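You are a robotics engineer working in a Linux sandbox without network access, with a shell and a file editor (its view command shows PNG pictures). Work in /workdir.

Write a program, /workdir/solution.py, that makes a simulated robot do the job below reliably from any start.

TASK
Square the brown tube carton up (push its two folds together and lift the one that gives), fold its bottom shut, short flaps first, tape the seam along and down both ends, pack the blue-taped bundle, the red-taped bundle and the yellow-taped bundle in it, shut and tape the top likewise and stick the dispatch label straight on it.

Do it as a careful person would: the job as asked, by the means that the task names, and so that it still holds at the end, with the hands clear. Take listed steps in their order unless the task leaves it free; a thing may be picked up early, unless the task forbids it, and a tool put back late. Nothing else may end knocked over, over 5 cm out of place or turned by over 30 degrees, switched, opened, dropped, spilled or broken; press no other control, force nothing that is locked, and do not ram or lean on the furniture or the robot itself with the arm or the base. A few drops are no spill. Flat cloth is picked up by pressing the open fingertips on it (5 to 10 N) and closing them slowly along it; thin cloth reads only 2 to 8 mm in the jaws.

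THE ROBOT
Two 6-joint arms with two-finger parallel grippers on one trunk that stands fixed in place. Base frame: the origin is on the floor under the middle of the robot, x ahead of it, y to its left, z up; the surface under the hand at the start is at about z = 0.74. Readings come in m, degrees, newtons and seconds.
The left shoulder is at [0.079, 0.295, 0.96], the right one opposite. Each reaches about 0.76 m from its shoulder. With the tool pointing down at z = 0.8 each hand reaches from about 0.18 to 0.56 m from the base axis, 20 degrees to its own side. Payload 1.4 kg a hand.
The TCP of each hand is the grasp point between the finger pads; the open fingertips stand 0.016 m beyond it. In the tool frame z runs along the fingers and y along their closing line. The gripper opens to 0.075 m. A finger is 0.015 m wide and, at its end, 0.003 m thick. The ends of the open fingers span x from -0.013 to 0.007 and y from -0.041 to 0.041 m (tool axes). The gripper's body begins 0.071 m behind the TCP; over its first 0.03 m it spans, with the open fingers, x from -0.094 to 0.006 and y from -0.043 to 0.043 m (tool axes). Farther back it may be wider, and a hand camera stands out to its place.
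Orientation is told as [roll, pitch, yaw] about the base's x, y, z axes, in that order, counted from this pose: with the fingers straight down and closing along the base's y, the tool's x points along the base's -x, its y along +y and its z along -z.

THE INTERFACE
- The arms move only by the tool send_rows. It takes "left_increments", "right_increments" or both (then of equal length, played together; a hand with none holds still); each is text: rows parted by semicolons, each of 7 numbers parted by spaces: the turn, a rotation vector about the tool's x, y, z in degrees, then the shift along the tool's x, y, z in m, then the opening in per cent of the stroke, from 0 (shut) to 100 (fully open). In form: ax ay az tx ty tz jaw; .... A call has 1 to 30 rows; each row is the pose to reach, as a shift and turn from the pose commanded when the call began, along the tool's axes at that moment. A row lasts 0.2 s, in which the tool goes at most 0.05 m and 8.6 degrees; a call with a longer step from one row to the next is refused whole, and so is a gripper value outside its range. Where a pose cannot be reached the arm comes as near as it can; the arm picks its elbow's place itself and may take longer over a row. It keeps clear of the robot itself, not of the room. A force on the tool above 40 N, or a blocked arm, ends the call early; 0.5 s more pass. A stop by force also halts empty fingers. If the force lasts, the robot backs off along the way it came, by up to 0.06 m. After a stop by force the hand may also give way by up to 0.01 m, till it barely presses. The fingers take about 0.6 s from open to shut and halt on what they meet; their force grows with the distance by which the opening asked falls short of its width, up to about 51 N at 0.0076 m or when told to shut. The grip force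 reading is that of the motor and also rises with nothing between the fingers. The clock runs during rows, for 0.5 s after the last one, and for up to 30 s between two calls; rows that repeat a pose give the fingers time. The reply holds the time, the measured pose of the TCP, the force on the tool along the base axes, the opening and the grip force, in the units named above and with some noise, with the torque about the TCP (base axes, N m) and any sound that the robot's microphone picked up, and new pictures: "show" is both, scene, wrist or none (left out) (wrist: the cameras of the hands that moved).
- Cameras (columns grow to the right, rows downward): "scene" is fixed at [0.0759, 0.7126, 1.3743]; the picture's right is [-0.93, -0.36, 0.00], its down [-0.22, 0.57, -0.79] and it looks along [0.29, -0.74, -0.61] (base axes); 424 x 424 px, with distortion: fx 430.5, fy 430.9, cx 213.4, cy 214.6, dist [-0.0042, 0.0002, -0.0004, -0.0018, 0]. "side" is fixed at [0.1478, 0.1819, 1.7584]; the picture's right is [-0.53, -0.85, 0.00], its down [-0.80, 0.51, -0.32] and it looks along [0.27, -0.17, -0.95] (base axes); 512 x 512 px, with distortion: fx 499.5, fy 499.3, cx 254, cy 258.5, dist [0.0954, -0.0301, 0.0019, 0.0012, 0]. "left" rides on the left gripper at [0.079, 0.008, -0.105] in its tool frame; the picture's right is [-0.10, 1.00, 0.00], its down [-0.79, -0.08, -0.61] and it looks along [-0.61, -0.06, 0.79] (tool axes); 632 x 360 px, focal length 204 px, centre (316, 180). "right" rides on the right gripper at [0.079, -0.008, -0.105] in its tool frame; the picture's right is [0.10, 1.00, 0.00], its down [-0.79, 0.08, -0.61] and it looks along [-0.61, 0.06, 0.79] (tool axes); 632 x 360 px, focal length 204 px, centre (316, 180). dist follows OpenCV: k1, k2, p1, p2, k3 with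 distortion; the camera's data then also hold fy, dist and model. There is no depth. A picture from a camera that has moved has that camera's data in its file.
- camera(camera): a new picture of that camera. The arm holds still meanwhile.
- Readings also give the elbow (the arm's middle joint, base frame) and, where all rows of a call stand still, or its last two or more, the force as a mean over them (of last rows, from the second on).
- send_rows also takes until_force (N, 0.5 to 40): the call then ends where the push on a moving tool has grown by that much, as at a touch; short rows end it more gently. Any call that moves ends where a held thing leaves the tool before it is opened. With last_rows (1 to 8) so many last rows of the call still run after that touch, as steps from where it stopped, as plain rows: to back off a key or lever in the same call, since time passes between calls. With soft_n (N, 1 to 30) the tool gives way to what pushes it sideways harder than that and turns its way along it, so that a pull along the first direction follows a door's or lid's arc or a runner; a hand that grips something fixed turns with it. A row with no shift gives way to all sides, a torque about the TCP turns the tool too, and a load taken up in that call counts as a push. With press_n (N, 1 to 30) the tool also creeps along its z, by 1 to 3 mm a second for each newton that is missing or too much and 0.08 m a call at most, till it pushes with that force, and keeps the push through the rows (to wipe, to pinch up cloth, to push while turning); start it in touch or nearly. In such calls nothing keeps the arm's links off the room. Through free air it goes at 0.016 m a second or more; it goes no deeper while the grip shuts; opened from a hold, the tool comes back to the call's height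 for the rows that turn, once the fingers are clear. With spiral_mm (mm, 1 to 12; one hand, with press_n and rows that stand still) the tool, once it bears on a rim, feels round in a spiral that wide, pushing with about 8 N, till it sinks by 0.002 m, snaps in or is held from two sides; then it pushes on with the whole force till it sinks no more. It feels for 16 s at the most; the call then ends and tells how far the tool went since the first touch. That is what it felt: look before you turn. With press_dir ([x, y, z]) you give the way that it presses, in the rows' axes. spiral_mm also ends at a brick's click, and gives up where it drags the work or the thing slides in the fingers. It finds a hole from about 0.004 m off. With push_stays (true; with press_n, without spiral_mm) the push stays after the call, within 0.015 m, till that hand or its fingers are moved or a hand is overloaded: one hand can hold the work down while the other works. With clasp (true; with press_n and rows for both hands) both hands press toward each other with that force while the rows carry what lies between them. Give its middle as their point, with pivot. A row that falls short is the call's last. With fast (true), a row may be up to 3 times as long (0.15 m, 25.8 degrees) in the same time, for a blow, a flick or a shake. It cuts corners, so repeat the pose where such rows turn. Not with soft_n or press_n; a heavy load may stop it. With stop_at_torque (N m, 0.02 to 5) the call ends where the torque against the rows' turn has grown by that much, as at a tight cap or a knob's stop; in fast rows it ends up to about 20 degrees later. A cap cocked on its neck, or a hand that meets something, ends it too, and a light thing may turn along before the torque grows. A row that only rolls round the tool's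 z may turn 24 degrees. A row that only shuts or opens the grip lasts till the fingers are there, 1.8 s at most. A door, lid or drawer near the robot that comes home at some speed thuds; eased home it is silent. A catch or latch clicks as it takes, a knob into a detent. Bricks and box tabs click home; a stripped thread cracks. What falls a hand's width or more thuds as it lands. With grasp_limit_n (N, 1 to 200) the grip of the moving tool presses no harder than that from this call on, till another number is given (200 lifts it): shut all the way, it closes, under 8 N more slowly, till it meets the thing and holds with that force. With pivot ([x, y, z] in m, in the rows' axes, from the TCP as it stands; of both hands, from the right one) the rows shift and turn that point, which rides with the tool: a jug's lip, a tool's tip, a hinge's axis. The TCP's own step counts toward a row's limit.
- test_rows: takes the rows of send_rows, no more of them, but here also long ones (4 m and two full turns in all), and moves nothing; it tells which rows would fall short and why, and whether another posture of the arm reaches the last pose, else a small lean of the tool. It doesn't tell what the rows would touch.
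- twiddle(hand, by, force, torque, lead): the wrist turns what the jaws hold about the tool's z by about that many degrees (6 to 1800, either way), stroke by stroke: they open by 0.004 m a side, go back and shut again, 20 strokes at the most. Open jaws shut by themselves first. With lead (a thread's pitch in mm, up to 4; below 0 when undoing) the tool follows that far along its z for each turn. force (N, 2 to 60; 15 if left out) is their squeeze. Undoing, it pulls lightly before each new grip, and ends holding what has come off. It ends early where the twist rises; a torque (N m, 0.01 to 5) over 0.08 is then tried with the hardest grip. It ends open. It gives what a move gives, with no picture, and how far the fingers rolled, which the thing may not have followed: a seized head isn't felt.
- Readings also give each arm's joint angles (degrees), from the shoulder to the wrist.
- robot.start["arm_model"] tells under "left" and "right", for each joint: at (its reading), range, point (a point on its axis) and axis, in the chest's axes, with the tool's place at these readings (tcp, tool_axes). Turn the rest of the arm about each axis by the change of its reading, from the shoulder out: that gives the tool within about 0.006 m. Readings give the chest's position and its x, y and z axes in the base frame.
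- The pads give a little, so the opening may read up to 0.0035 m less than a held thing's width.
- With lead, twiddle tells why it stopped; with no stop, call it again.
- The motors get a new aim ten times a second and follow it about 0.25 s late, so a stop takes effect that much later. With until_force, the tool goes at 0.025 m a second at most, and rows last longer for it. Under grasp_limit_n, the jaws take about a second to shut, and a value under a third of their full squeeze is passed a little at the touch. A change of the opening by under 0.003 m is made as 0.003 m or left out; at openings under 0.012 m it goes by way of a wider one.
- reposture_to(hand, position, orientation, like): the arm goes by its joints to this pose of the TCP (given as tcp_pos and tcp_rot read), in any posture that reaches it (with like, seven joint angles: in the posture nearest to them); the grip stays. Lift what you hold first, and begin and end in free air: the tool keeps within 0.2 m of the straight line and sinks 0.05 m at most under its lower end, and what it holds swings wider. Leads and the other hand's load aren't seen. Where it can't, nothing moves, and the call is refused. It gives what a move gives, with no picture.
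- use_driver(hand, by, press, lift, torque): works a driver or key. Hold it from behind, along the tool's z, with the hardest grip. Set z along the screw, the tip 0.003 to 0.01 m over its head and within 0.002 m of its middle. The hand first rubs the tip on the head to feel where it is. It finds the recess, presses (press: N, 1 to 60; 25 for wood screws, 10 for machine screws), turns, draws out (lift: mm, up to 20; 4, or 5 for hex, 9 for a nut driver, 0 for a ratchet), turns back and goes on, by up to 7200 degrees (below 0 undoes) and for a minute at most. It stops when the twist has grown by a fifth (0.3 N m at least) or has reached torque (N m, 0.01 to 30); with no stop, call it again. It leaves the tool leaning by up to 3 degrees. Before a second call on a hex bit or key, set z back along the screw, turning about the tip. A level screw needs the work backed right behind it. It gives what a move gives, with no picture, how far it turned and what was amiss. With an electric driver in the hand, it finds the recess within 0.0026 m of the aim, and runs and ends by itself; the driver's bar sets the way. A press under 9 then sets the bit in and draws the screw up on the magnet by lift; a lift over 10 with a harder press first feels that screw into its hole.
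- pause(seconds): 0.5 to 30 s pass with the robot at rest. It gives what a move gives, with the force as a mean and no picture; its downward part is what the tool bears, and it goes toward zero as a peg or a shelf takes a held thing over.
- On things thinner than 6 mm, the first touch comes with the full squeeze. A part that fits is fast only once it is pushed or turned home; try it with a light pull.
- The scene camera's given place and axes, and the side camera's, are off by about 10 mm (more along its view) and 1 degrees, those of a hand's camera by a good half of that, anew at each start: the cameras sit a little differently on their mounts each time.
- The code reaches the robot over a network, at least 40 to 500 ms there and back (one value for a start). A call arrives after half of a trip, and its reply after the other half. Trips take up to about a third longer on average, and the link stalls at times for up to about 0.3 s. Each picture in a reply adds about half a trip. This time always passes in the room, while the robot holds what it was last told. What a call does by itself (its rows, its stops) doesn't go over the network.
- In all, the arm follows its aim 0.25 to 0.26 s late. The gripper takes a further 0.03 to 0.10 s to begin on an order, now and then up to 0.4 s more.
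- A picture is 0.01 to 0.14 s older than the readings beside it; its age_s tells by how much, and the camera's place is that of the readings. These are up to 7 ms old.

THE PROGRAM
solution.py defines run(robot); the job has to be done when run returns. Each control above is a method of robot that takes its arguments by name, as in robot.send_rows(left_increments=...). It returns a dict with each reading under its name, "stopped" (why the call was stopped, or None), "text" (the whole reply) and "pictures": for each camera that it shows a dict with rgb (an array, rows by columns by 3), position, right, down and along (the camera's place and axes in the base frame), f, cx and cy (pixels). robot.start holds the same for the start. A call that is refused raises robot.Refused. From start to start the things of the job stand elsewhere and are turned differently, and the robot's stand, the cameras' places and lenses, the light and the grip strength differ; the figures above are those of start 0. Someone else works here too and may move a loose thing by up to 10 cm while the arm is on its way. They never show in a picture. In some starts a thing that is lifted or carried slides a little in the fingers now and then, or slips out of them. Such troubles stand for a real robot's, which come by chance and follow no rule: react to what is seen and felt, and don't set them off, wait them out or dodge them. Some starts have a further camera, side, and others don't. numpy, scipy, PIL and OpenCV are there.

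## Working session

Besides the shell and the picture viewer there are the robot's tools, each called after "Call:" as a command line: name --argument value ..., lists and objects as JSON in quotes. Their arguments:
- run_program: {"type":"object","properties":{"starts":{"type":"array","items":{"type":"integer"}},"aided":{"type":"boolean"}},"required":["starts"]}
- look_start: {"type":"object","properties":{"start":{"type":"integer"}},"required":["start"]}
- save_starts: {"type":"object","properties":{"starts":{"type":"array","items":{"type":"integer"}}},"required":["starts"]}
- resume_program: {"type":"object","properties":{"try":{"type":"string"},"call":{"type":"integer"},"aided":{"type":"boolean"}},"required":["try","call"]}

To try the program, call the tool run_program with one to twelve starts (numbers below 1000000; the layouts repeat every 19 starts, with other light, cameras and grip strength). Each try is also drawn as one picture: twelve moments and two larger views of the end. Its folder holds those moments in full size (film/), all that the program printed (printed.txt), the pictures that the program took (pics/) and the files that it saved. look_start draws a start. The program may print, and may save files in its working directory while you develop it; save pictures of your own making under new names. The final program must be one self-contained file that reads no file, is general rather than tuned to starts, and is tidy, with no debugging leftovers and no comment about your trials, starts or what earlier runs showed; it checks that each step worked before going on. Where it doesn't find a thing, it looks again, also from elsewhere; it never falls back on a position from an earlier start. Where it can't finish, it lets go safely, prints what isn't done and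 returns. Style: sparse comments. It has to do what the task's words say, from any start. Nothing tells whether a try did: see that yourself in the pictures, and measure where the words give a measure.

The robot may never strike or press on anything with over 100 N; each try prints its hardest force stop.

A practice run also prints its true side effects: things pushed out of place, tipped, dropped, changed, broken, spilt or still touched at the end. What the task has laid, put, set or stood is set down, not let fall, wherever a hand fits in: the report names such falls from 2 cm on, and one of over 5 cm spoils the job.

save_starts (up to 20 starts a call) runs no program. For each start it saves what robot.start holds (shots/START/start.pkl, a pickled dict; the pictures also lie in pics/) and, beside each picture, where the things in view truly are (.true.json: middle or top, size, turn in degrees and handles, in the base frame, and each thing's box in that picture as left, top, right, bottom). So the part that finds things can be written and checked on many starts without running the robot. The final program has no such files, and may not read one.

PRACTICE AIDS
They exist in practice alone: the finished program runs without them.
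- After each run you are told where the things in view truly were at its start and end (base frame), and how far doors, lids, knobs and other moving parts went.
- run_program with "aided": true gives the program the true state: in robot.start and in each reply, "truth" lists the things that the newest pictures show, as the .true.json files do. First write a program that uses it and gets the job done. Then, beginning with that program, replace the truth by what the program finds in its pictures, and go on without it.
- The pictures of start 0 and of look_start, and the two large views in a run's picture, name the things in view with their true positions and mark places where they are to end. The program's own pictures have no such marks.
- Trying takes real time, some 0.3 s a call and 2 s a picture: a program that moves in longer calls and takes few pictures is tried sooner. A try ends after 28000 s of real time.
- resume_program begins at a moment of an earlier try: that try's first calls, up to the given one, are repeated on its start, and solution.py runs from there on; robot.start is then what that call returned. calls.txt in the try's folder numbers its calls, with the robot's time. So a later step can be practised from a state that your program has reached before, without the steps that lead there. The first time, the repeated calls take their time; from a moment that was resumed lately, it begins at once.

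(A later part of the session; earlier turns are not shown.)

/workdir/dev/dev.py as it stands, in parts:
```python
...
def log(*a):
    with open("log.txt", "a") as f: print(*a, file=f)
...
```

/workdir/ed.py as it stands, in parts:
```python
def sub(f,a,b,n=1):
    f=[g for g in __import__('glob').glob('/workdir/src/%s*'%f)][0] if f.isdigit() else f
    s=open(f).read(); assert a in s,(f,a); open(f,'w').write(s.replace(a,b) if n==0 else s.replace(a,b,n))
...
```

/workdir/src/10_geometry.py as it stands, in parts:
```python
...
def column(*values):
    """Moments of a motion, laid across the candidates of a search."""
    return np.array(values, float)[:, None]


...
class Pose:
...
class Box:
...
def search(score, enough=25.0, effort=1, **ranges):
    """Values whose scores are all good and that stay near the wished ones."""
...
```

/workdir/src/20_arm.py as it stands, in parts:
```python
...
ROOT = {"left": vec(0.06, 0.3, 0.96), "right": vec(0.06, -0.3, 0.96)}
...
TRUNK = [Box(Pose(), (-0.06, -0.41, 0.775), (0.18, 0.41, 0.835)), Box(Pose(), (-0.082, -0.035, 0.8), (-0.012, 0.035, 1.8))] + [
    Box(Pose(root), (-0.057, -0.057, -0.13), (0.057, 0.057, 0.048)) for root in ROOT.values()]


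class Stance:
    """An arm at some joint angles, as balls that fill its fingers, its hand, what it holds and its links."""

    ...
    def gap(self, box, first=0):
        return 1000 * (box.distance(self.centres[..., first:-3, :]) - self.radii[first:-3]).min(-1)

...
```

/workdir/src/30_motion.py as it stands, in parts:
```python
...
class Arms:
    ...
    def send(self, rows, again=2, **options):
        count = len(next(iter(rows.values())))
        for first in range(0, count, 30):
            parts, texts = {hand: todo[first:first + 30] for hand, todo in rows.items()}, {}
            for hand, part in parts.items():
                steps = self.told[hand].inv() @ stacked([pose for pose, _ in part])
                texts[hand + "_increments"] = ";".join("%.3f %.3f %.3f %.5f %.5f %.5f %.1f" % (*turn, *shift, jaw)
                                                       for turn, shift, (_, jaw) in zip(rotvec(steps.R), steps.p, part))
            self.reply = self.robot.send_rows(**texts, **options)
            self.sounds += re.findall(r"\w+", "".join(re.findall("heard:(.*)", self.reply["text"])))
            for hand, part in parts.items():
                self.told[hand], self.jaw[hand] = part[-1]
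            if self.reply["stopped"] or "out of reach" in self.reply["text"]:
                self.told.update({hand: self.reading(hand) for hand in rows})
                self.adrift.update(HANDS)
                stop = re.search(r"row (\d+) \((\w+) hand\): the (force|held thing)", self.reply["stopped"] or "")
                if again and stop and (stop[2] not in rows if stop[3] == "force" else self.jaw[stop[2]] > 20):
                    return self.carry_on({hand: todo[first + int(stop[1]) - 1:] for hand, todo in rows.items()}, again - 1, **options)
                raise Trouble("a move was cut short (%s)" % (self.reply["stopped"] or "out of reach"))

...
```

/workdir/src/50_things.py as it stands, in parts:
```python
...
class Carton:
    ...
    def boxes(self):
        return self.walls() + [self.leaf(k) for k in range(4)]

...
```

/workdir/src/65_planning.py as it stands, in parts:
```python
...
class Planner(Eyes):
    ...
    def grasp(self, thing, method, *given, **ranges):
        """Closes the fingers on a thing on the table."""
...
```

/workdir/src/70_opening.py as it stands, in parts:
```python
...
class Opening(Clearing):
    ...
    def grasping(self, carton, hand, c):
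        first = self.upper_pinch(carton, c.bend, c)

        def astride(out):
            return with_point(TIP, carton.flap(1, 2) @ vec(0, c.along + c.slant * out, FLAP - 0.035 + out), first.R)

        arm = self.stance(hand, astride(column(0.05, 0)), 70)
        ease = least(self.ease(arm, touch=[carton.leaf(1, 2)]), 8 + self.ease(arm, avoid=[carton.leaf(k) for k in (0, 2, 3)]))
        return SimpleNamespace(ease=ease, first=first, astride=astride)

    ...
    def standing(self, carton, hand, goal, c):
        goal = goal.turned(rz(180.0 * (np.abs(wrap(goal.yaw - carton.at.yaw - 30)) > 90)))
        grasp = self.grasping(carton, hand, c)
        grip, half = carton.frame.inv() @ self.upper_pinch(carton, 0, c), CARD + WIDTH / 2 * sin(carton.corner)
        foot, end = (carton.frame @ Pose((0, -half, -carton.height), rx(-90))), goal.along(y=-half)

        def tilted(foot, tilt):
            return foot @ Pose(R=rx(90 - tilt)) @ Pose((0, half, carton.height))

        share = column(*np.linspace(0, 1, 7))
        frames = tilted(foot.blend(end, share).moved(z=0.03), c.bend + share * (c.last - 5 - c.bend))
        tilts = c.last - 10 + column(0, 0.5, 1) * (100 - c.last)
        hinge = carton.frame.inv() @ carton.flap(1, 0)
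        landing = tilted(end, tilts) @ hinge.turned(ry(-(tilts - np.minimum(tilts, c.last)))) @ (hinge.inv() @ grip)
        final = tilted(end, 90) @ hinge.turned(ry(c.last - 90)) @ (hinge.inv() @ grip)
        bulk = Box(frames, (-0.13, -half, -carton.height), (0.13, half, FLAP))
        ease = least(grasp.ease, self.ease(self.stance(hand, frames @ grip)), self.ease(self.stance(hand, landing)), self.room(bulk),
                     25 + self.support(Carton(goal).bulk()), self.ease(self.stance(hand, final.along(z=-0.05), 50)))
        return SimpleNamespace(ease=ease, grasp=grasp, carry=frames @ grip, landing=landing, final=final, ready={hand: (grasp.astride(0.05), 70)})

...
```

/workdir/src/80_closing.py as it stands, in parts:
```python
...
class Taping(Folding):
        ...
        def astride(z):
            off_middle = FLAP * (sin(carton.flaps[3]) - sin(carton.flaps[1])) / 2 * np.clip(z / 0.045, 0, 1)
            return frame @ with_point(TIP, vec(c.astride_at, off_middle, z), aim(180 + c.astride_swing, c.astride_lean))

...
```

```bash
cd /workdir && grep -n "TRUNK\|trunk" src/*.py | cut -c1-200; cat src/60_looking.py | head -c 16000
```

```text
src/20_arm.py:109:TRUNK = [Box(Pose(), (-0.06, -0.41, 0.775), (0.18, 0.41, 0.835)), Box(Pose(), (-0.082, -0.035, 0.8), (-0.012, 0.035, 1.8))] + [
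src/30_motion.py:16:        self.boxes = {"trunk": TRUNK}
src/30_motion.py:149:        gaps = [arm.gap(box) for box in TRUNK] + ([arm.apart(self.stance(OTHER[hand], commanded(OTHER[hand], beside), 30))] if beside else [])
src/60_looking.py:37:        view.develop(self.gain[view.camera], np.vstack(balls), [*TRUNK, *screens], solids)
src/65_planning.py:201:            if min(self.stance(hand).gap(box) for box in [TABLE_TOP, *self.obstacles("trunk")]) > 20:
src/70_opening.py:166:        ease = least(self.ease(backing, self.stance("right", right(angles, outs), FORK)), backing.gap(TRUNK[0]) - 15,
src/80_closing.py:298:            return *Stance("right", right, 29).apart(left), *left.gap(TRUNK[0])


# ---------------------------------------------------------------- looking

REST = {"left": Pose((0.27, 0.4, 1.0), aim(15, 10)), "right": Pose((0.27, -0.4, 1.0), aim(-15, 10))}
LOW_DOWN = Box(Pose(), (-1, -1, 0), (2, 1, 0.86))
NEAR_ZONE = [LOW_DOWN, Box(Pose(), (0.49, -1, 0), (2, 1, 2)), Box(Pose(), (-1, 0.5, 0), (2, 1, 2)), Box(Pose(), (-1, -1, 0), (2, -0.56, 2))]
OFFSET_SPREAD = vec(1, 1, 1, 3, 3, 3)
MOUNT_SPREAD, STAND_SPREAD = vec(0.004, 0.004, 0.004, 0.6, 0.6, 0.6), vec(0.008, 0.008, 0.015, 1, 1, 1)


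class Eyes(Arms):
    def __init__(self, robot):
        super().__init__(robot)
        self.cameras = list(robot.start["pictures"])
        self.fixed = [camera for camera in self.cameras if camera not in HANDS]
        self.fix = {camera: np.zeros(6) for camera in self.cameras}
        self.gain = {camera: np.ones(3) for camera in self.cameras}
        self.first_views = [self.view(camera, picture) for camera, picture in robot.start["pictures"].items()]
        self.mount = {view.camera: view.mount for view in self.first_views}
        self.at = {}

    def view(self, camera, picture, screens=()):
        view = View(camera, picture, {hand: self.reading(hand) for hand in HANDS}, {hand: self.width(hand) for hand in HANDS})
        return self.develop(view, screens)

    def develop(self, view, screens=()):
        balls, solids = [], []
        view.pose = view.given @ nudge(self.fix[view.camera])
        for hand in HANDS:
            q = self.true_joints(hand, view.readings[hand])
            arm = Stance(hand, q, 100 * view.widths[hand] / STROKE, self.held[hand])
            balls.append(np.column_stack([arm.centres, arm.radii])[GRIPPER if hand == view.camera else 0:])
            if hand == view.camera:
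                view.pose = tool_at(hand, q) @ view.mount @ nudge(self.fix[hand])
                solids = [view.pose @ (view.mount.inv() @ solid) for solid in gripper_solids(view.widths[hand])]
        view.develop(self.gain[view.camera], np.vstack(balls), [*TRUNK, *screens], solids)
        return view

    def shoot(self, *cameras, screens=()):
        views = []
        for camera in cameras:
            reply = self.robot.camera(camera=camera)
            self.reply = {**self.reply, **reply}
            views.append(self.view(camera, reply["pictures"][camera], screens))
        return views

    def eye_pose(self, hand, target, bearing, slope, distance, roll, above=17.0):
        """The tool's pose from which its camera sees the target clear of the fingers."""
        R = aim(bearing, 90 - slope, roll + 90) @ rx(-above)
        return Pose(target, R).along(0, distance * sin(above), -distance * cos(above)) @ self.mount[hand].inv()

    def reach(self, hand, pose):
        try:
            self.go(hand, pose)
        except Trouble:
            return False
        return True

    def peer(self, hand, target, bearing=None, slope=(35, 60, 89), distance=(0.2, 0.27, 0.5), avoid=()):
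        """Takes the hand where its camera sees the target well."""
        here, other = self.aimed_joints(hand), self.stance(OTHER[hand])
        ahead = heading(target - ROOT[hand])

        def score(c):
            arm = self.stance(hand, self.eye_pose(hand, target, c.bearing, c.slope, c.distance, c.roll), self.jaw[hand], self.held[hand])
            room = np.minimum(self.ease(arm, beside=other, avoid=[TABLE_TOP, *self.boxes.get("carton", ()), *avoid]), 45)
            return [room - 0.004 * norm((arm.q - here) * SWEEP)]

        c = search(score, 35, bearing=bearing or (ahead - 120, ahead, ahead + 120, 1), slope=slope, distance=distance, roll=(-180, 0, 180, 0))
        return c.ease > 6 and self.reach(hand, self.eye_pose(hand, target, c.bearing, c.slope, c.distance, c.roll))

    def note(self, thing, values):
        self.at[thing.name] = spot(*values[:3])
        self.boxes[thing.name] = thing.boxes(self.at[thing.name])

    def spy(self, thing, views, near=None):
        """The thing's place on the table as these views show it, or None."""
        allowed = self.footing > -0.03 if near is None else norm((PLAN - near)[..., :2]) < 0.16
        for box in self.boxes.get(GUN.name, ()) if thing is not GUN else ():
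            allowed = allowed & (box.distance(PLAN + UP * (TABLE + 0.02)) > 0.09)
        values, score = find(views, thing.probes, thing.yaws, allowed)
        fit = adjust(lambda v: thing.shapes(spot(*v)), values, (0.02, 0.02, 6), views, (8, 4, 3))
        if score > thing.least * (0.6 if fit.share > 0.65 and fit.matched > 60 else 1):
            return fit.values if fit.matched > 12 else values
        return None

    def sweep(self, screens=()):
        """Views of the table all round, from close to the robot."""
        for bearing in (0, 40, -40):
            for hand in HANDS:
                target = ROOT[hand] * vec(1, 0.7, 0) + vec(0.45 * cos(bearing), 0.45 * sin(bearing), TABLE)
                if self.peer(hand, target, slope=(35, 50, 80), distance=(0.3, 0.45, 0.6), avoid=NEAR_ZONE):
                    yield self.shoot(hand, *self.fixed, screens=screens)

    # ------------------------------------------------------------ calibration

    def telling_poses(self, hand, target, count):
        """Postures that look at the target and differ enough to tell each joint's offset from the camera's own."""
        rng = np.random.default_rng(2)
        draws = rng.uniform((-180, 40, 0.22, -180), (180, 88, 0.5, 180), (12000, 4))
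        arm = self.stance(hand, self.eye_pose(hand, target, *draws.T), self.jaw[hand])
        q = arm.q[self.ease(arm, beside=self.stance(OTHER[hand]), avoid=NEAR_ZONE) > 15]
        tool, points, axes = forward(hand, q)
        eye = tool @ self.mount[hand]
        shifts = np.radians(np.cross(axes, eye.p[:, None] - points)) @ eye.R / 0.002
        effects = np.concatenate([shifts, axes @ eye.R / 0.4], -1) * OFFSET_SPREAD[:, None]
        effects = np.concatenate([effects, np.tile(np.diag(MOUNT_SPREAD / vec(*[0.002] * 3, *[0.4] * 3)), (len(q), 1, 1))], 1)
        known, chosen = np.eye(12), []
        for _ in range(min(count, len(q))):
            best = np.linalg.slogdet(known + effects @ flip(effects))[1].argmax()
            known = known + effects[best] @ effects[best].T
            chosen.append(q[best])
        here = self.aimed_joints(hand)
        while chosen:
            here = chosen.pop(np.argmin([norm((q - here) * SWEEP) for q in chosen]))
            yield tool_at(hand, here)

    def tune(self, views, things, reaches):
        """Fits the joints' offsets, the cameras' places and the things' places to the views, all at once."""
        places = np.ravel([(*self.at[thing.name].p[:2], self.at[thing.name].yaw) for thing in things])
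        begun = np.concatenate([*self.offset.values(), *self.fix.values(), places])
        spread = np.concatenate([OFFSET_SPREAD] * 2 + [MOUNT_SPREAD if camera in HANDS else STAND_SPREAD for camera in self.cameras]
                                + [(0.03, 0.03, 6)] * len(things))
        count = 12 + 6 * len(self.cameras)
        joints = [self.true_joints(v.camera, v.readings[v.camera]) - self.offset[v.camera] if v.mount else None for v in views]

        def cameras(values):
            parts = values[:count].reshape(-1, 6)
            offset, fix = dict(zip(HANDS, parts)), {camera: nudge(part) for camera, part in zip(self.cameras, parts[2:])}
            return [(tool_at(v.camera, q + offset[v.camera]) @ v.mount if v.mount else v.given) @ fix[v.camera] for v, q in zip(views, joints)]

        def model(values):
            return [shape for thing, place in zip(things, values[count:].reshape(-1, 3)) for shape in thing.shapes(spot(*place))]

        fit = adjust(model, begun, spread, views, reaches, cameras, usual=np.append(np.zeros(count), places))
        parts = fit.values[:count].reshape(-1, 6)
        self.offset, self.fix = dict(zip(HANDS, parts)), dict(zip(self.cameras, parts[2:]))
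        for thing, place in zip(things, fit.values[count:].reshape(-1, 3)):
            self.note(thing, place)
        for view in views:
            self.develop(view)
        return fit

    def balance(self, views):
        """Scales each camera's colours so that the carton has its usual colour."""
        points = self.at["carton"] @ vec(*np.meshgrid(np.linspace(-0.08, 0.24, 9), np.linspace(-0.09, 0.09, 6)), 0.009)
        for camera in self.cameras:
            colours = np.vstack([np.zeros((0, 3))] + [pick(v.raw, v.project(points))[v.sees(points)] for v in views if v.camera == camera])
            if len(colours) > 15:
                self.gain[camera] = CARD_COLOUR / np.median(colours, 0)
        for view in views:
            self.develop(view)

    def calibrate(self):
        """The flat carton serves as the target: its outline from many postures tells where the hands truly are."""
        views, sweep = self.first_views, self.sweep()
        for _ in range(4):
            place, score = find(views, FLAT.probes, FLAT.yaws)
            while score < 0.3:
                views = next(sweep, None)
                if views is None:
                    raise Trouble("the carton is nowhere to be seen")
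                place, score = find(views, FLAT.probes, FLAT.yaws)
            self.note(FLAT, place)
            views = []
            for hand in HANDS:
                self.go(OTHER[hand], REST[OTHER[hand]])
                views += self.shoot(*self.fixed)
                for pose in self.telling_poses(hand, self.at["carton"] @ vec(0.08, 0, 0), 9):
                    if self.reach(hand, pose):
                        views += self.shoot(hand)
            views += self.shoot(*self.fixed)
            self.note(FLAT, find(views, FLAT.probes, FLAT.yaws)[0])
            self.tune(views, [FLAT], (32, 20, 10))
            self.balance(views)
            fit = self.tune(views, [FLAT], (10, 5, 3))
            if (fit.shares > 0.5).mean() > 0.85:
                return views
            views = views[-6:]
        raise Trouble("the cameras' pictures of the carton do not agree")

    def map_table(self, views):
        """The table reaches as far as the colour round the carton does, and a green bench may go on from it."""
        hue = lambda r, g, b, s: vec(r - b, 2 * g - r - b) / s[..., None]
        cells = PLAN + UP * TABLE
        away = self.boxes["carton"][0].distance(cells.reshape(-1, 3)).reshape(PLAN.shape[:2])
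        near = cells[(away > 0.015) & (away < 0.05)][None]
        colours = np.vstack([pick(v.raw, v.project(near))[v.sees(near)] * v.gain for v in views])
        usual = np.median(hue(*colours.T, colours.sum(1) + 30), 0)
        alike = evidence(views, lambda *rgbs: (0.045 - norm(hue(*rgbs) - usual)) / 0.015, cells) > 0.3
        parts = cv2.connectedComponents(cv2.morphologyEx(np.uint8(alike | (away < 0.02)), cv2.MORPH_OPEN, np.ones((4, 4))))[1]
        top = cells[parts == parts.flat[away.argmin()]]
        yaws = np.arange(-45, 45, 0.5) + wrap(self.at["carton"].yaw + 90)
        bounds = np.array([np.percentile(top @ rz(yaw), (0.1, 99.9), axis=0) for yaw in yaws])
        best = np.prod(np.diff(bounds, axis=1)[:, 0, :2], 1).argmin()
        self.table = Box(Pose(R=rz(yaws[best])), bounds[best, 0] - UP, bounds[best, 1] + UP)
        surface = (self.table.distance(cells) < 0.01) | (evidence(views, "green", cells) > 0.3)
        surface = cv2.morphologyEx(np.uint8(surface), cv2.MORPH_CLOSE, np.ones((4, 4)))
        self.footing = CELL * (cv2.distanceTransform(surface, cv2.DIST_L2, 3) - cv2.distanceTransform(1 - surface, cv2.DIST_L2, 3))

    def map_walls(self):
        """Walls may stand along the table's remote sides, and may look much like it: no more room is counted on than the things need."""
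        self.boxes["walls"] = []
        for k in range(4):
            side = self.table.pose.turned(rz(90 * k)).along(self.table.half[k % 2])
            if max((side.inv() @ root)[0] for root in ROOT.values()) < -0.25:
                outermost = max((side.inv() @ at.p)[0] for at in self.at.values())
                self.boxes["walls"].append(Box(side, (min(-0.02, outermost + 0.21), -2, -1), (1, 2, 1)))

    def survey(self):
        self.boxes["near zone"] = NEAR_ZONE
        views, sweep = self.calibrate(), self.sweep()
        things = [GUN, *BUNDLES, LABEL, LEAFLET]
        while True:
            self.map_table(views)
            for thing in things:
                place = None if thing.name in self.at else self.spy(thing, views)
                if place is not None:
                    self.note(thing, place)
            missing = [thing.name for thing in things if thing.name not in self.at]
            more = next(sweep, None) if missing else None
            if more is None:
                break
            views += more
        if set(missing) - {"leaflet"}:
            raise Trouble("not found: " + ", ".join(missing))
        self.tune(views, [FLAT, GUN, LABEL], (5, 3))
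        self.go("left", REST["left"])
        self.map_table(views + self.shoot("left"))
        self.map_walls()
        del self.boxes["near zone"]
```

```bash
cd /workdir && cat ed.py; cat t3.py; cat dry.py | head -120; cat go.py
```

```text
def sub(f,a,b,n=1):
    f=[g for g in __import__('glob').glob('/workdir/src/%s*'%f)][0] if f.isdigit() else f
    s=open(f).read(); assert a in s,(f,a); open(f,'w').write(s.replace(a,b) if n==0 else s.replace(a,b,n))
def cut(f,a,b,new):
    f=[g for g in __import__('glob').glob('/workdir/src/%s*'%f)][0] if f.isdigit() else f
    s=open(f).read(); i=s.index(a); j=s.index(b,i+1) if b else len(s); open(f,'w').write(s[:i]+new+s[j:])
from dry import *
from multiprocessing import Pool
class Dry(Labelling):
    def say(s,name,method,*given,**r):
        m=s.best(method,*given,**r); s.out.append('%s %.0f'%(name,m.ease))
        if m.ease<LOWEST: s.out.append('{'+why(s,method,*given,c=m.c)+'}')
        if m.ease<-7: raise Trouble('no room')
        return m
    n=0
    def free_hands(s):
        s.n+=1; s.out.append('TROUBLE(%d) 0'%s.n)
        if s.n>2: raise KeyError('stuck')
    def locate(s,*a): pass
    def slide(s,goal): s.say('slide'+sp(goal),s.sliding,s.carton,goal); s.place(s.carton.but(at=goal))
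    def crack(s): s.say('crack',s.cracking,s.carton); s.cracked=True
    def square(s): s.say('sq',s.squaring,s.carton); s.place(s.carton.but(corner=88))
    def stand(s,hand,goal):
        s.say('stand'+hand[0]+sp(goal),s.standing,s.carton,hand,goal); s.place(Carton(goal,90,(0,0,0,5) if s.carton.sealed else (0,5,0,0),s.carton.sealed))
    def crease(s,k): s.say('cr',s.creasing,s.carton,k); s.bend(**{SIDES[k]:52})
    def trap(s): s.say('trap',s.trapping,s.carton); s.bend(left=86,right=86,far=32)
    def roll_in(s,k,h): s.say('roll'+h[0],s.rolling,s.carton,k,h); s.bend(**{SIDES[k]:30})
    def haul(s,k,h,goal): s.say('haul%d%s'%(k,h[0])+sp(goal),s.hauling,s.carton,k,h,goal); s.place(s.carton.but(at=goal))
    def spread(s,k,h): s.say('spread%d'%k+h[0],s.spreading,s.carton,k,h); s.bend(**{SIDES[k]:-5})
    def flatten(s): s.say('flat',s.flattening,s.carton); s.bend(near=50,far=50)
    def turn_gun(s,goal): s.homes.setdefault(GUN.name,s.at[GUN.name]); s.say('gun'+sp(goal),s.turning,s.at[GUN.name],goal); s.note(GUN,(*goal.p[:2],goal.yaw))
    def lift(s,th,method,*g,**r): s.lean=s.say('lift',method,s.at[th.name],*g,**r).c.lean
    def lay_tape(s): s.say('tape',s.taping,s.carton,lean=s.lean); s.place(s.carton.but(flaps=SHUT)); s.strip_whole=True
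    def topple(s): s.place(s.say('topple',s.toppling,s.carton).lying)
    def put_in(s,b,slot): s.say('take',s.taking,s.at[b.name],b,lean=(0,0,0)); slot or s.say('pack',s.packing,s.carton); s.packed.append(b.name); del s.boxes[b.name]
    def take_label(s,hand,m): s.say('label'+hand[0],s.labelling,s.carton,hand); return True
    def lay_label(s,hand,m): s.label='laid'
    def wipe(s,place): s.say('wipe',s.wiping,s.carton,max(HANDS,key=lambda h:s.best(s.wiping,s.carton,h,place).ease),place); s.label='rubbed down'
    def rest(s,*a): pass
    def stick(s): s.label,s.label_grip,s.deeper="on feeder",{},0; s.persist(lambda: s.label=="rubbed down",s.advance_label,8)
def one(k):
    t=time.time(); job=world(k,Dry); job.out=[]; parked(job,[])
    try:
        job.square_up(); job.stand_up(); job.close(); job.turn_over(); job.stand_up(job.packing); job.pack(); job.close(); job.stick(); job.finish()
    except KeyError: job.out.append('STUCK')
    o=job.out
    if SHORT: o=[x for x in o if x[0]=='{' or x=='STUCK' or '(' in x and SHORT<2 or float(x.split()[-1])<6]
    return '%d: '%k+' '.join(o)+' %.0fs'%(time.time()-t)
import os
LOWEST=int(os.environ.get('LOW',0)); SHORT=int(os.environ.get('SHORT',2))
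if __name__=='__main__':
    for s in Pool(2).imap(one,[int(a) for a in sys.argv[1:]] or range(19)): print(s,flush=True)
"""offline: plans only, truth layouts"""
from lib import *
from lay import layout
GUNS={0:(0.343,-0.448,5),3:(0.772,-0.074,50),10:(0.343,-0.498,5),11:(0.736,-0.109,50),12:(0.343,-0.598,5),14:(0.343,-0.478,5),15:(0.493,-0.498,5),16:(0.493,-0.498,5),17:(0.393,-0.498,5)}
def world(k,cls):
    job=cls(Fake(start_of(k))); T={n:list(v.values())[0] for n,v in layout(k).items()}
    g=T.get('blue tape gun'); g=(*g['centre'][:2],g['yaw']) if g else GUNS[k]; job.note(GUN,g); F=spot(g[0],g[1],g[2]-5)
    for b in BUNDLES: t=T[b.name.replace(' ','-taped ')]; job.note(b,(*t['centre'][:2],t['yaw']+90))
    t=T['dispatch label']; job.note(LABEL,(*t['centre'][:2],t['yaw']+90))
    t=T.get('leaflet'); L=spot(*t['centre'][:2],t['yaw']+90) if t and t['centre'][0]>0.3 else F.along(0.32,0.5); L=L.along(-0.096); job.note(LEAFLET,(*L.p[:2],L.yaw))
    job.table=Box(F,(-0.21,-0.23,-1),(0.42,0.82,1)); job.boxes['walls']=[Box(F,(0.4,-2,-1),(1,2,1)),Box(F,(-2,-2,-1),(2,-0.21,1))]
    cells=PLAN+UP*TABLE; m=np.uint8((job.table.distance(cells)<0.005)|(Box(F,(-0.6,0.82,-1),(0.42,1.4,1)).distance(cells)<0.005)&(PLAN[...,0]>0.19))
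    job.footing=CELL*(cv2.distanceTransform(m,cv2.DIST_L2,3)-cv2.distanceTransform(1-m,cv2.DIST_L2,3))
    t=T['brown tube carton']; job.place(Lying(spot(*t['centre'][:2],t['yaw']),2)); return job
def cs(c): return ' '.join('%s=%.3g'%(k,v) for k,v in vars(c).items() if k!='ease')
def sp(P): return '(%.2f %.2f %.0f)'%(*P.p[:2],P.yaw)
def parked(job,out):
    for b in sorted(BUNDLES,key=lambda b:-norm(job.at[b.name].p-job.carton.at.p)):
        m=job.best(job.taking,job.at[b.name],b); goal=job.parking_place(b,m.grip)
        if goal: job.note(b,(*goal.p[:2],goal.yaw)); out.append('%s %.0f l%.0f>%s'%(b.name[0],m.ease,m.c.lean,sp(goal)))
        else: out.append('%s stays %s'%(b.name[0],[int(np.min(x)) for x in job.parking(job.at[b.name],b,m.grip)]))
PARAMS=0
def why(job,method,*given,c=None,below=15):
    """names the low scores of a plan"""
    c=c or job.best(method,*given).c; found=[]; n=[0]; cls=type(job)
    def add(name,s):
        s=np.ravel(s)
        if s.min()<below: found.append('%d:%s@%d=%.0f'%(n[0],name,s.argmin(),s.min()))
    def ball(s,b,first=0):
        d=b.distance(s.centres[...,first:-3,:])-s.radii[first:-3]; return first+d.reshape(-1,d.shape[-1]).min(0).argmin()
    def ease(*st,beside=None,touch=(),avoid=(),without=()):
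        n[0]+=1
        for o in (*st[1:],beside):
            if o: add('apart',st[0].apart(o))
        for s in st:
            h=s.hand[0].upper(); q=s.q-job.offset[s.hand]; lim=np.minimum(q-LOW,HIGH-q)
            add(h+'q%d'%(1+lim.reshape(-1,6).min(0).argmin()),5+3*lim.min(-1)); add(h+'reach',4+1500*s.reach)
            for name,g in job.boxes.items():
                if name not in ('carton',*without):
                    for i,b in enumerate(g): add('%s.%d-%s%d'%(h,ball(s,b),name.split()[0],i),s.gap(b))
            for i,b in enumerate(avoid): add('%s.%d-avoid%d'%(h,ball(s,b),i),s.gap(b))
            for i,b in enumerate((TABLE_TOP,*touch)): add('%s.%d-%s'%(h,ball(s,b,FINGERS),'touch%d'%(i-1) if i else 'table'),s.gap(b,FINGERS))
        return cls.ease(job,*st,beside=beside,touch=touch,avoid=avoid,without=without)
    def room(box,without=()):
        n[0]+=1; keep=job.boxes
        for name,g in keep.items():
            if name not in ('carton',*without): job.boxes={name:g}; add('room-'+name.split()[0],cls.room(job,box))
        job.boxes=keep; return cls.room(job,box,without)
    def support(box): add('support',15+cls.support(job,box)); return cls.support(job,box)
    job.ease,job.room,job.support=ease,room,support
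    try: m=method(*given,c)
    finally: del job.ease,job.room,job.support
    return '%s %.0f %s%s'%(method.__name__,np.min(m.ease),'[%s] '%cs(c) if PARAMS else '',' '.join(sorted(found,key=lambda f:float(f.split('=')[1]))[:4]))
def resumed(run,call,cls=None):
    """the job as it stood at a checkpoint"""
    k=int(run.split('start')[1]); job=(cls or Labelling)(Fake(start_of(k%19))); job.__dict__.update(load('runs/%s/ck_%d.pkl'%(run,call)))
    job.reply=dict(job.reply)
    for h in HANDS: job.reply[h+'_tcp_pos']=job.told[h].p; job.reply[h+'_tcp_rot']=Rotation.from_matrix(job.told[h].R@DOWN.T).as_euler('xyz',degrees=True)
    return job
def views_of(job,path):
    out=[]
    for d in load(path):
        v=object.__new__(View); v.__dict__.update(d); out.append(job.develop(v))
    return out
"""go.py 'stage;stage' [TRY CALL] ['stage;stage' TRY CALL ...]: builds a dev solution.py"""
import os,sys,glob,base64,zlib,re,py_compile
ALL='survey;clear_table;square_up;stand_up;close;turn_over;job.stand_up(job.packing);pack;close;stick;finish'
def stages(s):
    s=s.replace('ALL',ALL)
    for k in range(12,0,-1): s=s.replace('FROM%d'%k,';'.join(ALL.split(';')[k:]))
    return s.split(';')
src=''.join(open(f).read() for f in sorted(glob.glob('src/*.py'))); job=re.findall(r'^class (\w+)',src,re.M)[-1]
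a=sys.argv[1:]; cases=[]
if len(a)==1: cases=[(0.0,stages(a[0]),0,'')]
for s,run,call in zip(a[::3],a[1::3],a[2::3]):
    t=[float(l.split()[1]) for l in open('runs/%s/calls.txt'%run) if l.split()[0]==call][0]
    cases.append((t,stages(s),int(call),base64.b64encode(zlib.compress(open(glob.glob('runs/%s/**/ck_%s.pkl'%(run,call),recursive=True)[0],'rb').read())).decode()))
open('solution.py','w').write(src+open('dev/dev.py').read()+open('dev/runner.py').read()+(open(os.environ['EXP']).read() if 'EXP' in os.environ else '')+'VERBOSE=%s\nCHUNK=%s\nSHOW=%r\n'%(os.environ.get('V',1),os.environ.get('CHUNK',0),os.environ.get('SHOW',''))+'JOB=%s\nCASES=%r\n'%(job,cases))
py_compile.compile('solution.py',doraise=True)
```

```bash
cd /workdir && cat > e1.py <<'EOF'
from ed import *
sub('20','''for root in ROOT.values()]

''','''for root in ROOT.values()]
# The robot keeps its arms farther off the top of its beam than off the front.
GUARDED = [Box(Pose(), (-0.06, -0.41, 0.775), (0.16, 0.41, 0.862)), *TRUNK]

''')
sub('30','self.boxes = {"trunk": TRUNK}','self.boxes = {"trunk": GUARDED}')
sub('30','gaps = [arm.gap(box) for box in TRUNK] +','gaps = [arm.gap(box) for box in self.boxes["trunk"]] +')
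sub('30','''                stop = re.search(''','''                if "robot's body" in self.reply["text"] and self.boxes["trunk"][0].half[0] < GUARDED[0].half[0] + 0.01:
                    self.boxes["trunk"] = [Box(box.pose, -box.half - 0.004, box.half + 0.004) for box in self.boxes["trunk"]]
                stop = re.search(''')
sub('70','astride(column(0.05, 0)), 70)','astride(column(0.05, 0)), 60)')
sub('70','(grasp.astride(0.05), 70)','(grasp.astride(0.05), 60)')
EOF
python3 e1.py && grep -h "robot's body" runs/142_start*/log.txt | cut -c1-330 | head -8; ls runs/143_start5/; cat exp/body*.py 2>/dev/null | head -40
```

```text
   <168 send_rows> right hand out of reach, approached as far as the arm can: row 2 (row 2: the arm would meet the robot's body; short by 0.01 m and 
   <180 send_rows> right hand out of reach, approached as far as the arm can: row 26 (row 26: the arm would meet the robot's body; short by 0.004 m a
   <192 send_rows> right hand out of reach, approached as far as the arm can: row 1 (row 1: the arm would meet the robot's body; short by 0.011 m and
   <204 send_rows> right hand out of reach, approached as far as the arm can: row 4 (row 4: the arm would meet the robot's body; short by 0.012 m and
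   <215 send_rows> right hand out of reach, approached as far as the arm can: row 28 (row 28: the arm would meet the robot's body; short by 0.025 m a
   <226 send_rows> right hand out of reach, approached as far as the arm can: row 30 (row 30: the arm would meet the robot's body; short by 0.012 m a
   <167 send_rows> right hand out of reach, approached as far as the arm can: row 30 (row 30: the arm would meet the robot's body; short by 0.028 m a
   <177 send_rows> right hand out of reach, approached as far as the arm can: row 12 (row 12: the arm would meet the robot's body; short by 0.019 m a
body.pkl
calls.txt
ck_0.pkl
ck_4.pkl
film
film.png
log.txt
pics
printed.txt
solution.py
truth.pkl
def body(job):
    rng=np.random.default_rng(0); out=[]
    job.rest()
    for hand,n in (('right',330),('left',130)):
        sg=1 if hand=='right' else -1
        q=rng.uniform(LOW+6,HIGH-6,(400000,6)); q[:,0]=sg*rng.uniform(-20,125,len(q))
        T=tool_at(hand,q); ok=(T.p[:,0]>0.1)&(T.p[:,0]<0.45)&(T.p[:,2]>0.75)&(T.p[:,2]<1.15)&(T.R[:,2,2]<0.3)&(q[:,2]>30); q=q[ok]
        other=job.stance(OTHER[hand])
        s=Stance(hand,q,50); G=np.array([s.gap(b) for b in TRUNK]); g=G.min(0); ap=np.concatenate([Stance(hand,p,50).apart(other) for p in np.array_split(q,60)])
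        A=q[(g>65)&(ap>50)]; k=0
        for which,share in ((1,0.5),(0,0.4),(3 if hand=='right' else 2,0.1)):
            for b in q[(G.argmin(0)==which)&(g<-5)&(g>-25)&(ap>50)][:int(n*share)]:
                a=A[norm((A-b)*SWEEP).argmin()]; qs=np.linspace(a,b,30); jaw=float(rng.choice((0,40,70,100)))
                steps=job.told[hand].inv()@tool_at(hand,qs)
                text=";".join("%.3f %.3f %.3f %.5f %.5f %.5f %.1f"%(*t,*p,jaw) for t,p in zip(rotvec(steps.R),steps.p))
                try: r=job.robot.r.test_rows(**{hand+'_increments':text})['text']
                except job.robot.Refused as e: r='REFUSED %s'%e
                out.append((hand,qs,jaw,r))
    pickle.dump(out,open('body.pkl','wb'))
```

```bash
cd /workdir && cat dev/runner.py | head -120; cat th.py
```

```text
import traceback, os, re
def sp(P): return "(%.3f %.3f %.1f)" % (*P.p[:2], P.yaw)
def sc(c): return "%s%s c%.0f f%s" % (type(c).__name__[0], sp(c.at), c.corner, np.round(c.flaps).astype(int))
def tru(name):
    t = TRUTH.get(name); return "" if not t else "true(%.3f %.3f %.3f %.1f)" % (*t["centre"], t["yaw"])
BEFORE = {}
def changes():
    out = []
    for n, t in sorted(TRUTH.items()):
        if "now" in t and "back wall" not in n and "right wall" not in n: k, v = "".join(w[0] for w in n.split()[3:5]), np.array([t["now"]]); lim = 1.5
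        elif "yaw" in t and "inside" not in n and "leaflet" not in n: k, v = n.split()[-1][:3] if "bundle" not in n else n[0], np.array([*np.multiply(t["centre"], 1000), 2 * t["yaw"]]); lim = 2
        else: continue
        if k not in BEFORE or np.abs(BEFORE[k] - v).max() > lim:
            BEFORE[k] = v; out.append(k + ("%.0f" % v[0] if len(v) == 1 else "(%.0f %.0f %.0f %.0f)" % (*v[:3], v[3] / 2)))
    return " ".join(out)
def overlay(name, views, shapes):
    ims = []
    for v in views:
        im = np.uint8(np.clip((v.raw * v.gain)[..., ::-1], 0, 255)).copy()
        for col, sol in shapes:
            s = outline(v, sol)
            if len(s):
                for p in v.project(between(np.vstack(sol), s)): cv2.circle(im, tuple(np.round(p).astype(int)), 1, (0, 255, 0), -1)
        ims.append(cv2.resize(im, None, fx=360 / im.shape[0], fy=360 / im.shape[0]))
    cv2.imwrite(name + ".jpg", np.hstack(ims))
def instrument(job, robot):
    cls = type(job); last = {}
    def wrap_(name, before=None, after=None):
        f = getattr(cls, name)
        def g(self, *a, **k):
            if before: before(name, a, k)
            t = time.process_time()
            try: r = f(self, *a, **k)
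            except Trouble as e:
                if not getattr(e, "seen", 0): log("%4d  TROUBLE in %s: %s" % (robot.n, name, str(e)[:60])); e.seen = 1
                raise
            if after: after(name, a, r, time.process_time() - t)
            return r
        setattr(cls, name, g)
    def checkpoint(name, a, k):
        log("%4d %s %s  t=%.0f" % (robot.n, name.upper(), " ".join(sp(x) if isinstance(x, Pose) else getattr(x, "name", str(x)[:20]) for x in a), robot.t))
        save("ck_%d.pkl" % robot.n, state_of(job))
    def shot(name, a, r, t): last.setdefault("v", []).extend(r)
    def fresh(name, a, k): last["v"] = []
    def fitted(name, a, r, t): last["fit"] = r; last.setdefault("shares", []).append(float(round(r.share, 2)))
    def seen(name, a, r, t):
        log("%4d   %s %s %s share %s n %d %s" % (robot.n, name, r, sc(job.carton), last.pop("shares")[-8:], last["fit"].matched, tru("brown tube carton")))
        overlay("o_%04d" % robot.n, last["v"][-4:], job.carton.shapes()); save("v_%d.pkl" % robot.n, plain(last["v"]))
    def checked(name, a, r, t):
        n = {"label": "dispatch label", "tape gun": "blue tape gun"}.get(a[0].name, a[0].name.replace(" ", "-taped "))
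        log("%4d   %s %s %s %s %s" % (robot.n, name, a[0].name, r, sp(job.at[a[0].name]), tru(n)))
        overlay("o_%04d" % robot.n, last["v"][-4:], a[0].shapes(job.at[a[0].name]))
    def gripped(name, a, r, t):
        th = a[0]; at = job.tool(th.hand) @ job.grips[th.name].inv(); n = {"tape gun": "blue tape gun"}.get(th.name, th.name.replace(" ", "-taped "))
        log("%4d   grip %s %s share %.2f n %d est %s %s tilt %s" % (robot.n, th.name, np.round(r.values * (1000, 1000, 1000, 1, 1, 1), 1), r.share, r.matched, np.round(at @ vec(0, 0, 0.029 if th is GUN else 0.0175), 3), tru(n), TRUTH.get(n, {}).get("tilt")))
        overlay("o_%04d" % robot.n, last["v"][-4:], th.shapes(at))
    def result(name, a, r, t): log("%4d   %s %s" % (robot.n, name, sp(r) if isinstance(r, Pose) else (np.round(r.values, 3), round(r.share, 2)) if hasattr(r, "values") else r), tru("dispatch label") if "label" in name else "")
    adjust_ = adjust
    def adjusted(*a, **k): r = adjust_(*a, **k); last["fits"] = last.get("fits", [])[-4:] + [r]; return r
    globals()["adjust"] = adjusted; check_grip = cls.check_grip
    def regripped(self, th, *h):
        try: return check_grip(self, th, *h)
        except Trouble:
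            log("%4d   fits %s" % (robot.n, [(np.round(r.values * (1000, 1000, 1000, 1, 1, 1))[::2].tolist(), round(float(r.share), 2), int(r.matched)) for r in last["fits"] if len(r.values) == 6])); save("v_%d.pkl" % robot.n, plain(last["v"])); save("ck_%d.pkl" % robot.n, state_of(job)); raise
    cls.check_grip = regripped
    wrap_("check_grip", fresh, gripped)
    for name in ("taped", "sight_gun", "shows_inside", "label_shows", "label_in_hand"): wrap_(name, None, result)
    def planned(name, a, r, t): log("%4d   plan %s %.0f [%s] %.1fs" % (robot.n, a[0].__name__, r.ease, " ".join("%s=%.3g" % kv for kv in vars(r.c).items() if kv[0] != "ease"), t))
    def spotted(name, a, r, t): log("%4d   spot %s %.0f %.1fs" % (robot.n, sp(r[0]), r[1], t))
    send = cls.send
    def told(self, rows, again=2, **o):
        count = len(next(iter(rows.values()))); step = (CHUNK if last.get("drawing") or not TAPE_ONLY else 0) or count
        for i in range(0, count, step):
            try: send(self, {h: r[i:i + step] for h, r in rows.items()}, again, **o, **(dict(show=SHOW) if CHUNK and SHOW and not last.get("going") else {}))
            finally:
                for th in (GUN, *BUNDLES):
                    t = TRUTH.get({"tape gun": "blue tape gun"}.get(th.name, th.name.replace(" ", "-taped ")))
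                    if th.name not in self.grips or not t or t["n"] != robot.n: last.pop(th.name, 0) if th.name not in self.grips else 0; continue
                    p = 1000 * (self.tool(th.hand).inv() @ np.array(t["centre"])); w = 1000 * self.width(th.hand)
                    p0, w0 = last.setdefault(th.name, (p, w))
                    if 1.5 < abs(w - w0) < 6 or w < 10: log("%4d   SLID %s %s w%.1f -> %s w%.1f" % (robot.n, th.name, p0.round(), w0, p.round(), w)); last[th.name] = (p, w)
                if VERBOSE and last.get("drawing") and GUN.name in self.grips:
                    g, b = TRUTH["blue tape gun"], dict(TRUTH["brown tube carton"]); b["top"] = min([b["centre"] + rz(b["yaw"]) @ (0, s, 0) for s in (0.0818, -0.0818)], key=lambda p: norm(p - self.carton.at.p)); est = self.tool("right") @ self.grips[GUN.name].inv()
                    n = est.R[:, 2]; v = np.subtract(g["centre"], g["handles"][0]); v = unit(v - n * (v @ n)); R = np.column_stack([v, np.cross(n, v), n]) @ rz(-10.38)
                    F = spot(*b["top"][:2], self.carton.at.yaw + wrap(b["yaw"] - self.carton.at.yaw, 180), self.carton.frame.p[2]); G = F.inv() @ Pose(g["centre"], R); E = self.carton.frame.inv() @ est
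                    hh = lambda G: np.degrees(np.arctan2(-G.R[2, 0], -G.R[0, 0]))
                    log("%4d     true %s h%.0f n%s | est %s h%.0f | f%s" % (robot.n, np.round(1000 * (G @ ROLLER)).astype(int), hh(G), np.round(np.degrees(G.R[::2, 2])).astype(int), np.round(1000 * (E @ NOSE)).astype(int), hh(E),
                        np.round(F.R.T @ self.felt("right", self.grips[GUN.name].inv() @ NOSE), 1)), "l%s %s r%s" % (np.round(1000 * (F.inv() @ self.tool("left") @ TIP)).astype(int), np.round(F.R.T @ self.felt("left"), 1), np.round(F.R.T @ self.reply["right_force"], 1)), re.sub(r"gun\(.*?\)", "", changes()))
                elif VERBOSE and not last.get("going"):
                    log("%4d     " % robot.n + " ".join("%s%s f%s r%.0f w%.1f" % (h[0].upper(), "[%.0f %.0f %.1f]" % tuple(1000 * (self.tool(h) @ TIP)), np.round(self.felt(h), 1), norm(self.reply[h + "_force"]), 1000 * self.width(h)) for h in rows),
                        changes())
    cls.send = told; go = cls.go
    def going(self, *a, **k):
        last["going"] = 1
        try: go(self, *a, **k)
        finally: last["going"] = 0
    cls.go = going
    draw = cls.draw
    def drawing(self, *a, **k):
        last["drawing"] = 1
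        try: return draw(self, *a, **k)
        finally: last["drawing"] = 0
    cls.draw = drawing
    for name in CHECKPOINTS:
        if hasattr(cls, name): wrap_(name, checkpoint)
    def surveyed(name, a, r, t): log("  ".join("%s %s" % (n, sp(p)) for n, p in job.at.items()))
    def keep(name, a, r, t): save("v_survey.pkl", plain(a[0]))
    def spied(name, a, r, t): save("v_survey.pkl", plain(a[1])) if "footing" not in vars(job) and a[0] is LEAFLET or a[0].name not in job.at and r is None else 0
    wrap_("survey", None, surveyed); wrap_("map_table", None, keep); wrap_("spy", None, spied); wrap_("shoot", None, shot); wrap_("fit", None, fitted); wrap_("inspect", fresh, seen); wrap_("locate", fresh, seen)
    wrap_("check", fresh, checked); wrap_("best", None, planned); wrap_("best_spot", None, spotted); wrap_("go"); wrap_("stand_by"); wrap_("move")
TAPE_ONLY = 1
CHECKPOINTS = "lay_tape survey park open_up slide crack square stand crease trap roll_in haul flatten spread turn_gun tape shift topple put_in stick take_label lay_label wipe free_hands drag finish".split()
def run(robot):
    _, STAGES, FIRST, STATE = min(CASES, key=lambda c: abs(c[0] - robot.start['time_s']))
    robot = Spy(robot, FIRST); job = JOB(robot)
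    if STATE: job.__dict__.update(unpack(pickle.loads(zlib.decompress(base64.b64decode(STATE)))))
    instrument(job, robot); t = time.process_time()
    try:
        for stage in STAGES:
            log("%4d == %s" % (robot.n, stage)); save("ck_%d.pkl" % robot.n, state_of(job)); exec(stage if "(" in stage else "job.%s()" % stage)
"""th.py BATCH: hold forces, slides and sideways errors of each taping"""
import sys,re,glob
for d in sorted(glob.glob('runs/%s*_start*'%sys.argv[1])):
    out=None; hold=None; k=0
    for l in open(d+'/log.txt'):
        if 'LAY_TAPE' in l or ' END ' in l:
            if out and len(out)>2: print(' '.join(out))
            out=[d.split('start')[1]+'@'+l.split()[0]]; k=0; ys=[]; car=None
        if not out: continue
        m=re.search(r'L\[(.*?)\] f\[(.*?)\] r(\d+) w(\S+)',l)
        if m: hold=(m[2].split(),m[3],m[4])
        m=re.search(r'sight_gun (\S+)',l)
        if m: out.append('sg%+.0f'%(1000*float(m[1])))
        m=re.search(r'inspect (\w+) C\((.*?)\).*true\((.*?)\)',l)
        if m and len(out)==1: out.append('%s(%s)'%('up' if '0.792' in m[3] else 'BU',m[2])); car=[1000*float(x) for x in m[3].split()[:2]]
        m=re.search(r'true \[(.*?)\] h(\S+) .*est \[(.*?)\] h(\S+) \| f\[(.*?)\]',l)
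        if m:
            t=list(map(int,m[1].split()))
            if hold: out.append('H%.0f/%s'%(-float(hold[0][2]),hold[1])); hold=None
            if k in(2,4,10,12,15,17,23,25): out.append('y%d'%t[1])
            k+=1
        h=re.search(r'heard:(.*)',l)
        if h: out.append(''.join(w[0] for w in re.findall(r'\w+',h[1]) if w in('rip','snap')))
        m=re.search(r'car\((\S+) (\S+)',l)
        if m and car and k: 
            p=[float(m[1]),float(m[2])]; dd=((p[0]-car[0])**2+(p[1]-car[1])**2)**.5; car=p
            if dd>3: out.append('>%.0f'%dd)
        if 'TROUBLE' in l and k: out.append('T')
        if 'taped' in l and k: out.append(l.split()[-1]); k=0; print(' '.join(out)); out=None
```

```bash
cd /workdir && cat > tk.py <<'EOF'
import sys,re,glob
for d in sorted(glob.glob('runs/%s*_start*'%sys.argv[1])):
    k=None
    for l in open(d+'/log.txt'):
        if 'LAY_TAPE' in l: k=0; out=[d.split('start')[1]+'@'+l.split()[0]]; prev=None
        if k is None: continue
        m=re.search(r'true \[(.*?)\] h(\S+) .*est \[(.*?)\] h(\S+) \| f\[(.*?)\]',l)
        if m:
            t=list(map(int,m[1].split())); e=list(map(int,m[3].split())); f=m[5].split()
            if -20<e[2]<-8 and e[0]<0 or (prev and k<4):
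                prev=1; k+=1; out.append('t%d,%d e%d f%s|'%(t[0],t[2],e[0],f[0]))
                if k==4: print(' '.join(out)); k=None
EOF
python3 tk.py 142 | head -40
```

```text
55@293 t-135,-6 e-139 f1.2| t-131,13 e-136 f0.4| t-125,23 e-129 f0.5| t-112,28 e-116 f-0.2|
55@653 t-137,-13 e-135 f6.4| t-137,-7 e-142 f1.9| t-129,12 e-138 f0.8| t-121,23 e-129 f0.6|
58@355 t-138,-12 e-141 f6.2| t-137,-9 e-141 f1.6| t-131,14 e-137 f0.7| t-123,24 e-129 f0.2|
58@678 t-136,-11 e-138 f6.7| t-135,-9 e-141 f1.7| t-128,13 e-136 f0.5| t-122,23 e-130 f0.7|
60@372 t-138,-13 e-145 f1.9| t-130,9 e-140 f0.5| t-120,15 e-130 f0.4| t-105,17 e-115 f0.2|
60@460 t-136,-14 e-146 f1.7| t-128,8 e-141 f0.4| t-117,17 e-130 f0.5| t-102,18 e-114 f-0.2|
60@544 t-135,-15 e-142 f1.8| t-131,7 e-140 f0.5| t-121,14 e-129 f0.6| t-105,17 e-114 f0.1|
65@313 t-137,-10 e-136 f5.9| t-136,-6 e-139 f2.| t-132,17 e-137 f0.5| t-126,29 e-129 f0.1|
65@683 t-135,-12 e-133 f6.1| t-138,-2 e-139 f1.7| t-128,16 e-136 f0.4| t-121,25 e-127 f0.3|
66@335 t-137,-17 e-121 f4.8| t-137,-5 e-139 f1.2| t-134,12 e-139 f0.8| t-122,23 e-127 f0.5|
67@297 t-138,-12 e-128 f4.9| t-138,-2 e-139 f0.9| t-133,16 e-137 f0.4| t-124,25 e-128 f-0.|
67@638 t-136,-13 e-128 f5.6| t-137,-2 e-139 f1.2| t-131,16 e-138 f0.6| t-122,23 e-128 f0.6|
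67@727 t-136,-12 e-128 f6.3| t-135,-2 e-139 f1.3| t-135,17 e-139 f0.8| t-122,24 e-128 f0.4|
67@814 t-136,-14 e-128 f6.8| t-137,-3 e-139 f1.3| t-132,16 e-138 f0.5| t-125,24 e-130 f0.7|
68@327 t-135,-16 e-127 f4.8| t-136,-5 e-148 f2.| t-125,14 e-140 f0.7| t-113,20 e-127 f0.4|
68@599 t-137,-8 e-139 f1.6| t-133,13 e-139 f0.5| t-123,24 e-128 f0.4| t-108,24 e-113 f0.1|
68@905 t-135,-16 e-135 f6.2| t-134,-10 e-140 f1.5| t-131,13 e-139 f0.5| t-125,20 e-130 f0.3|
70@290 t-136,-12 e-129 f5.4| t-136,-5 e-139 f1.4| t-132,15 e-135 f0.4| t-125,25 e-130 f0.2|
70@593 t-137,-11 e-128 f5.8| t-134,-1 e-138 f1.3| t-133,17 e-138 f0.5| t-123,26 e-128 f0.5|
```

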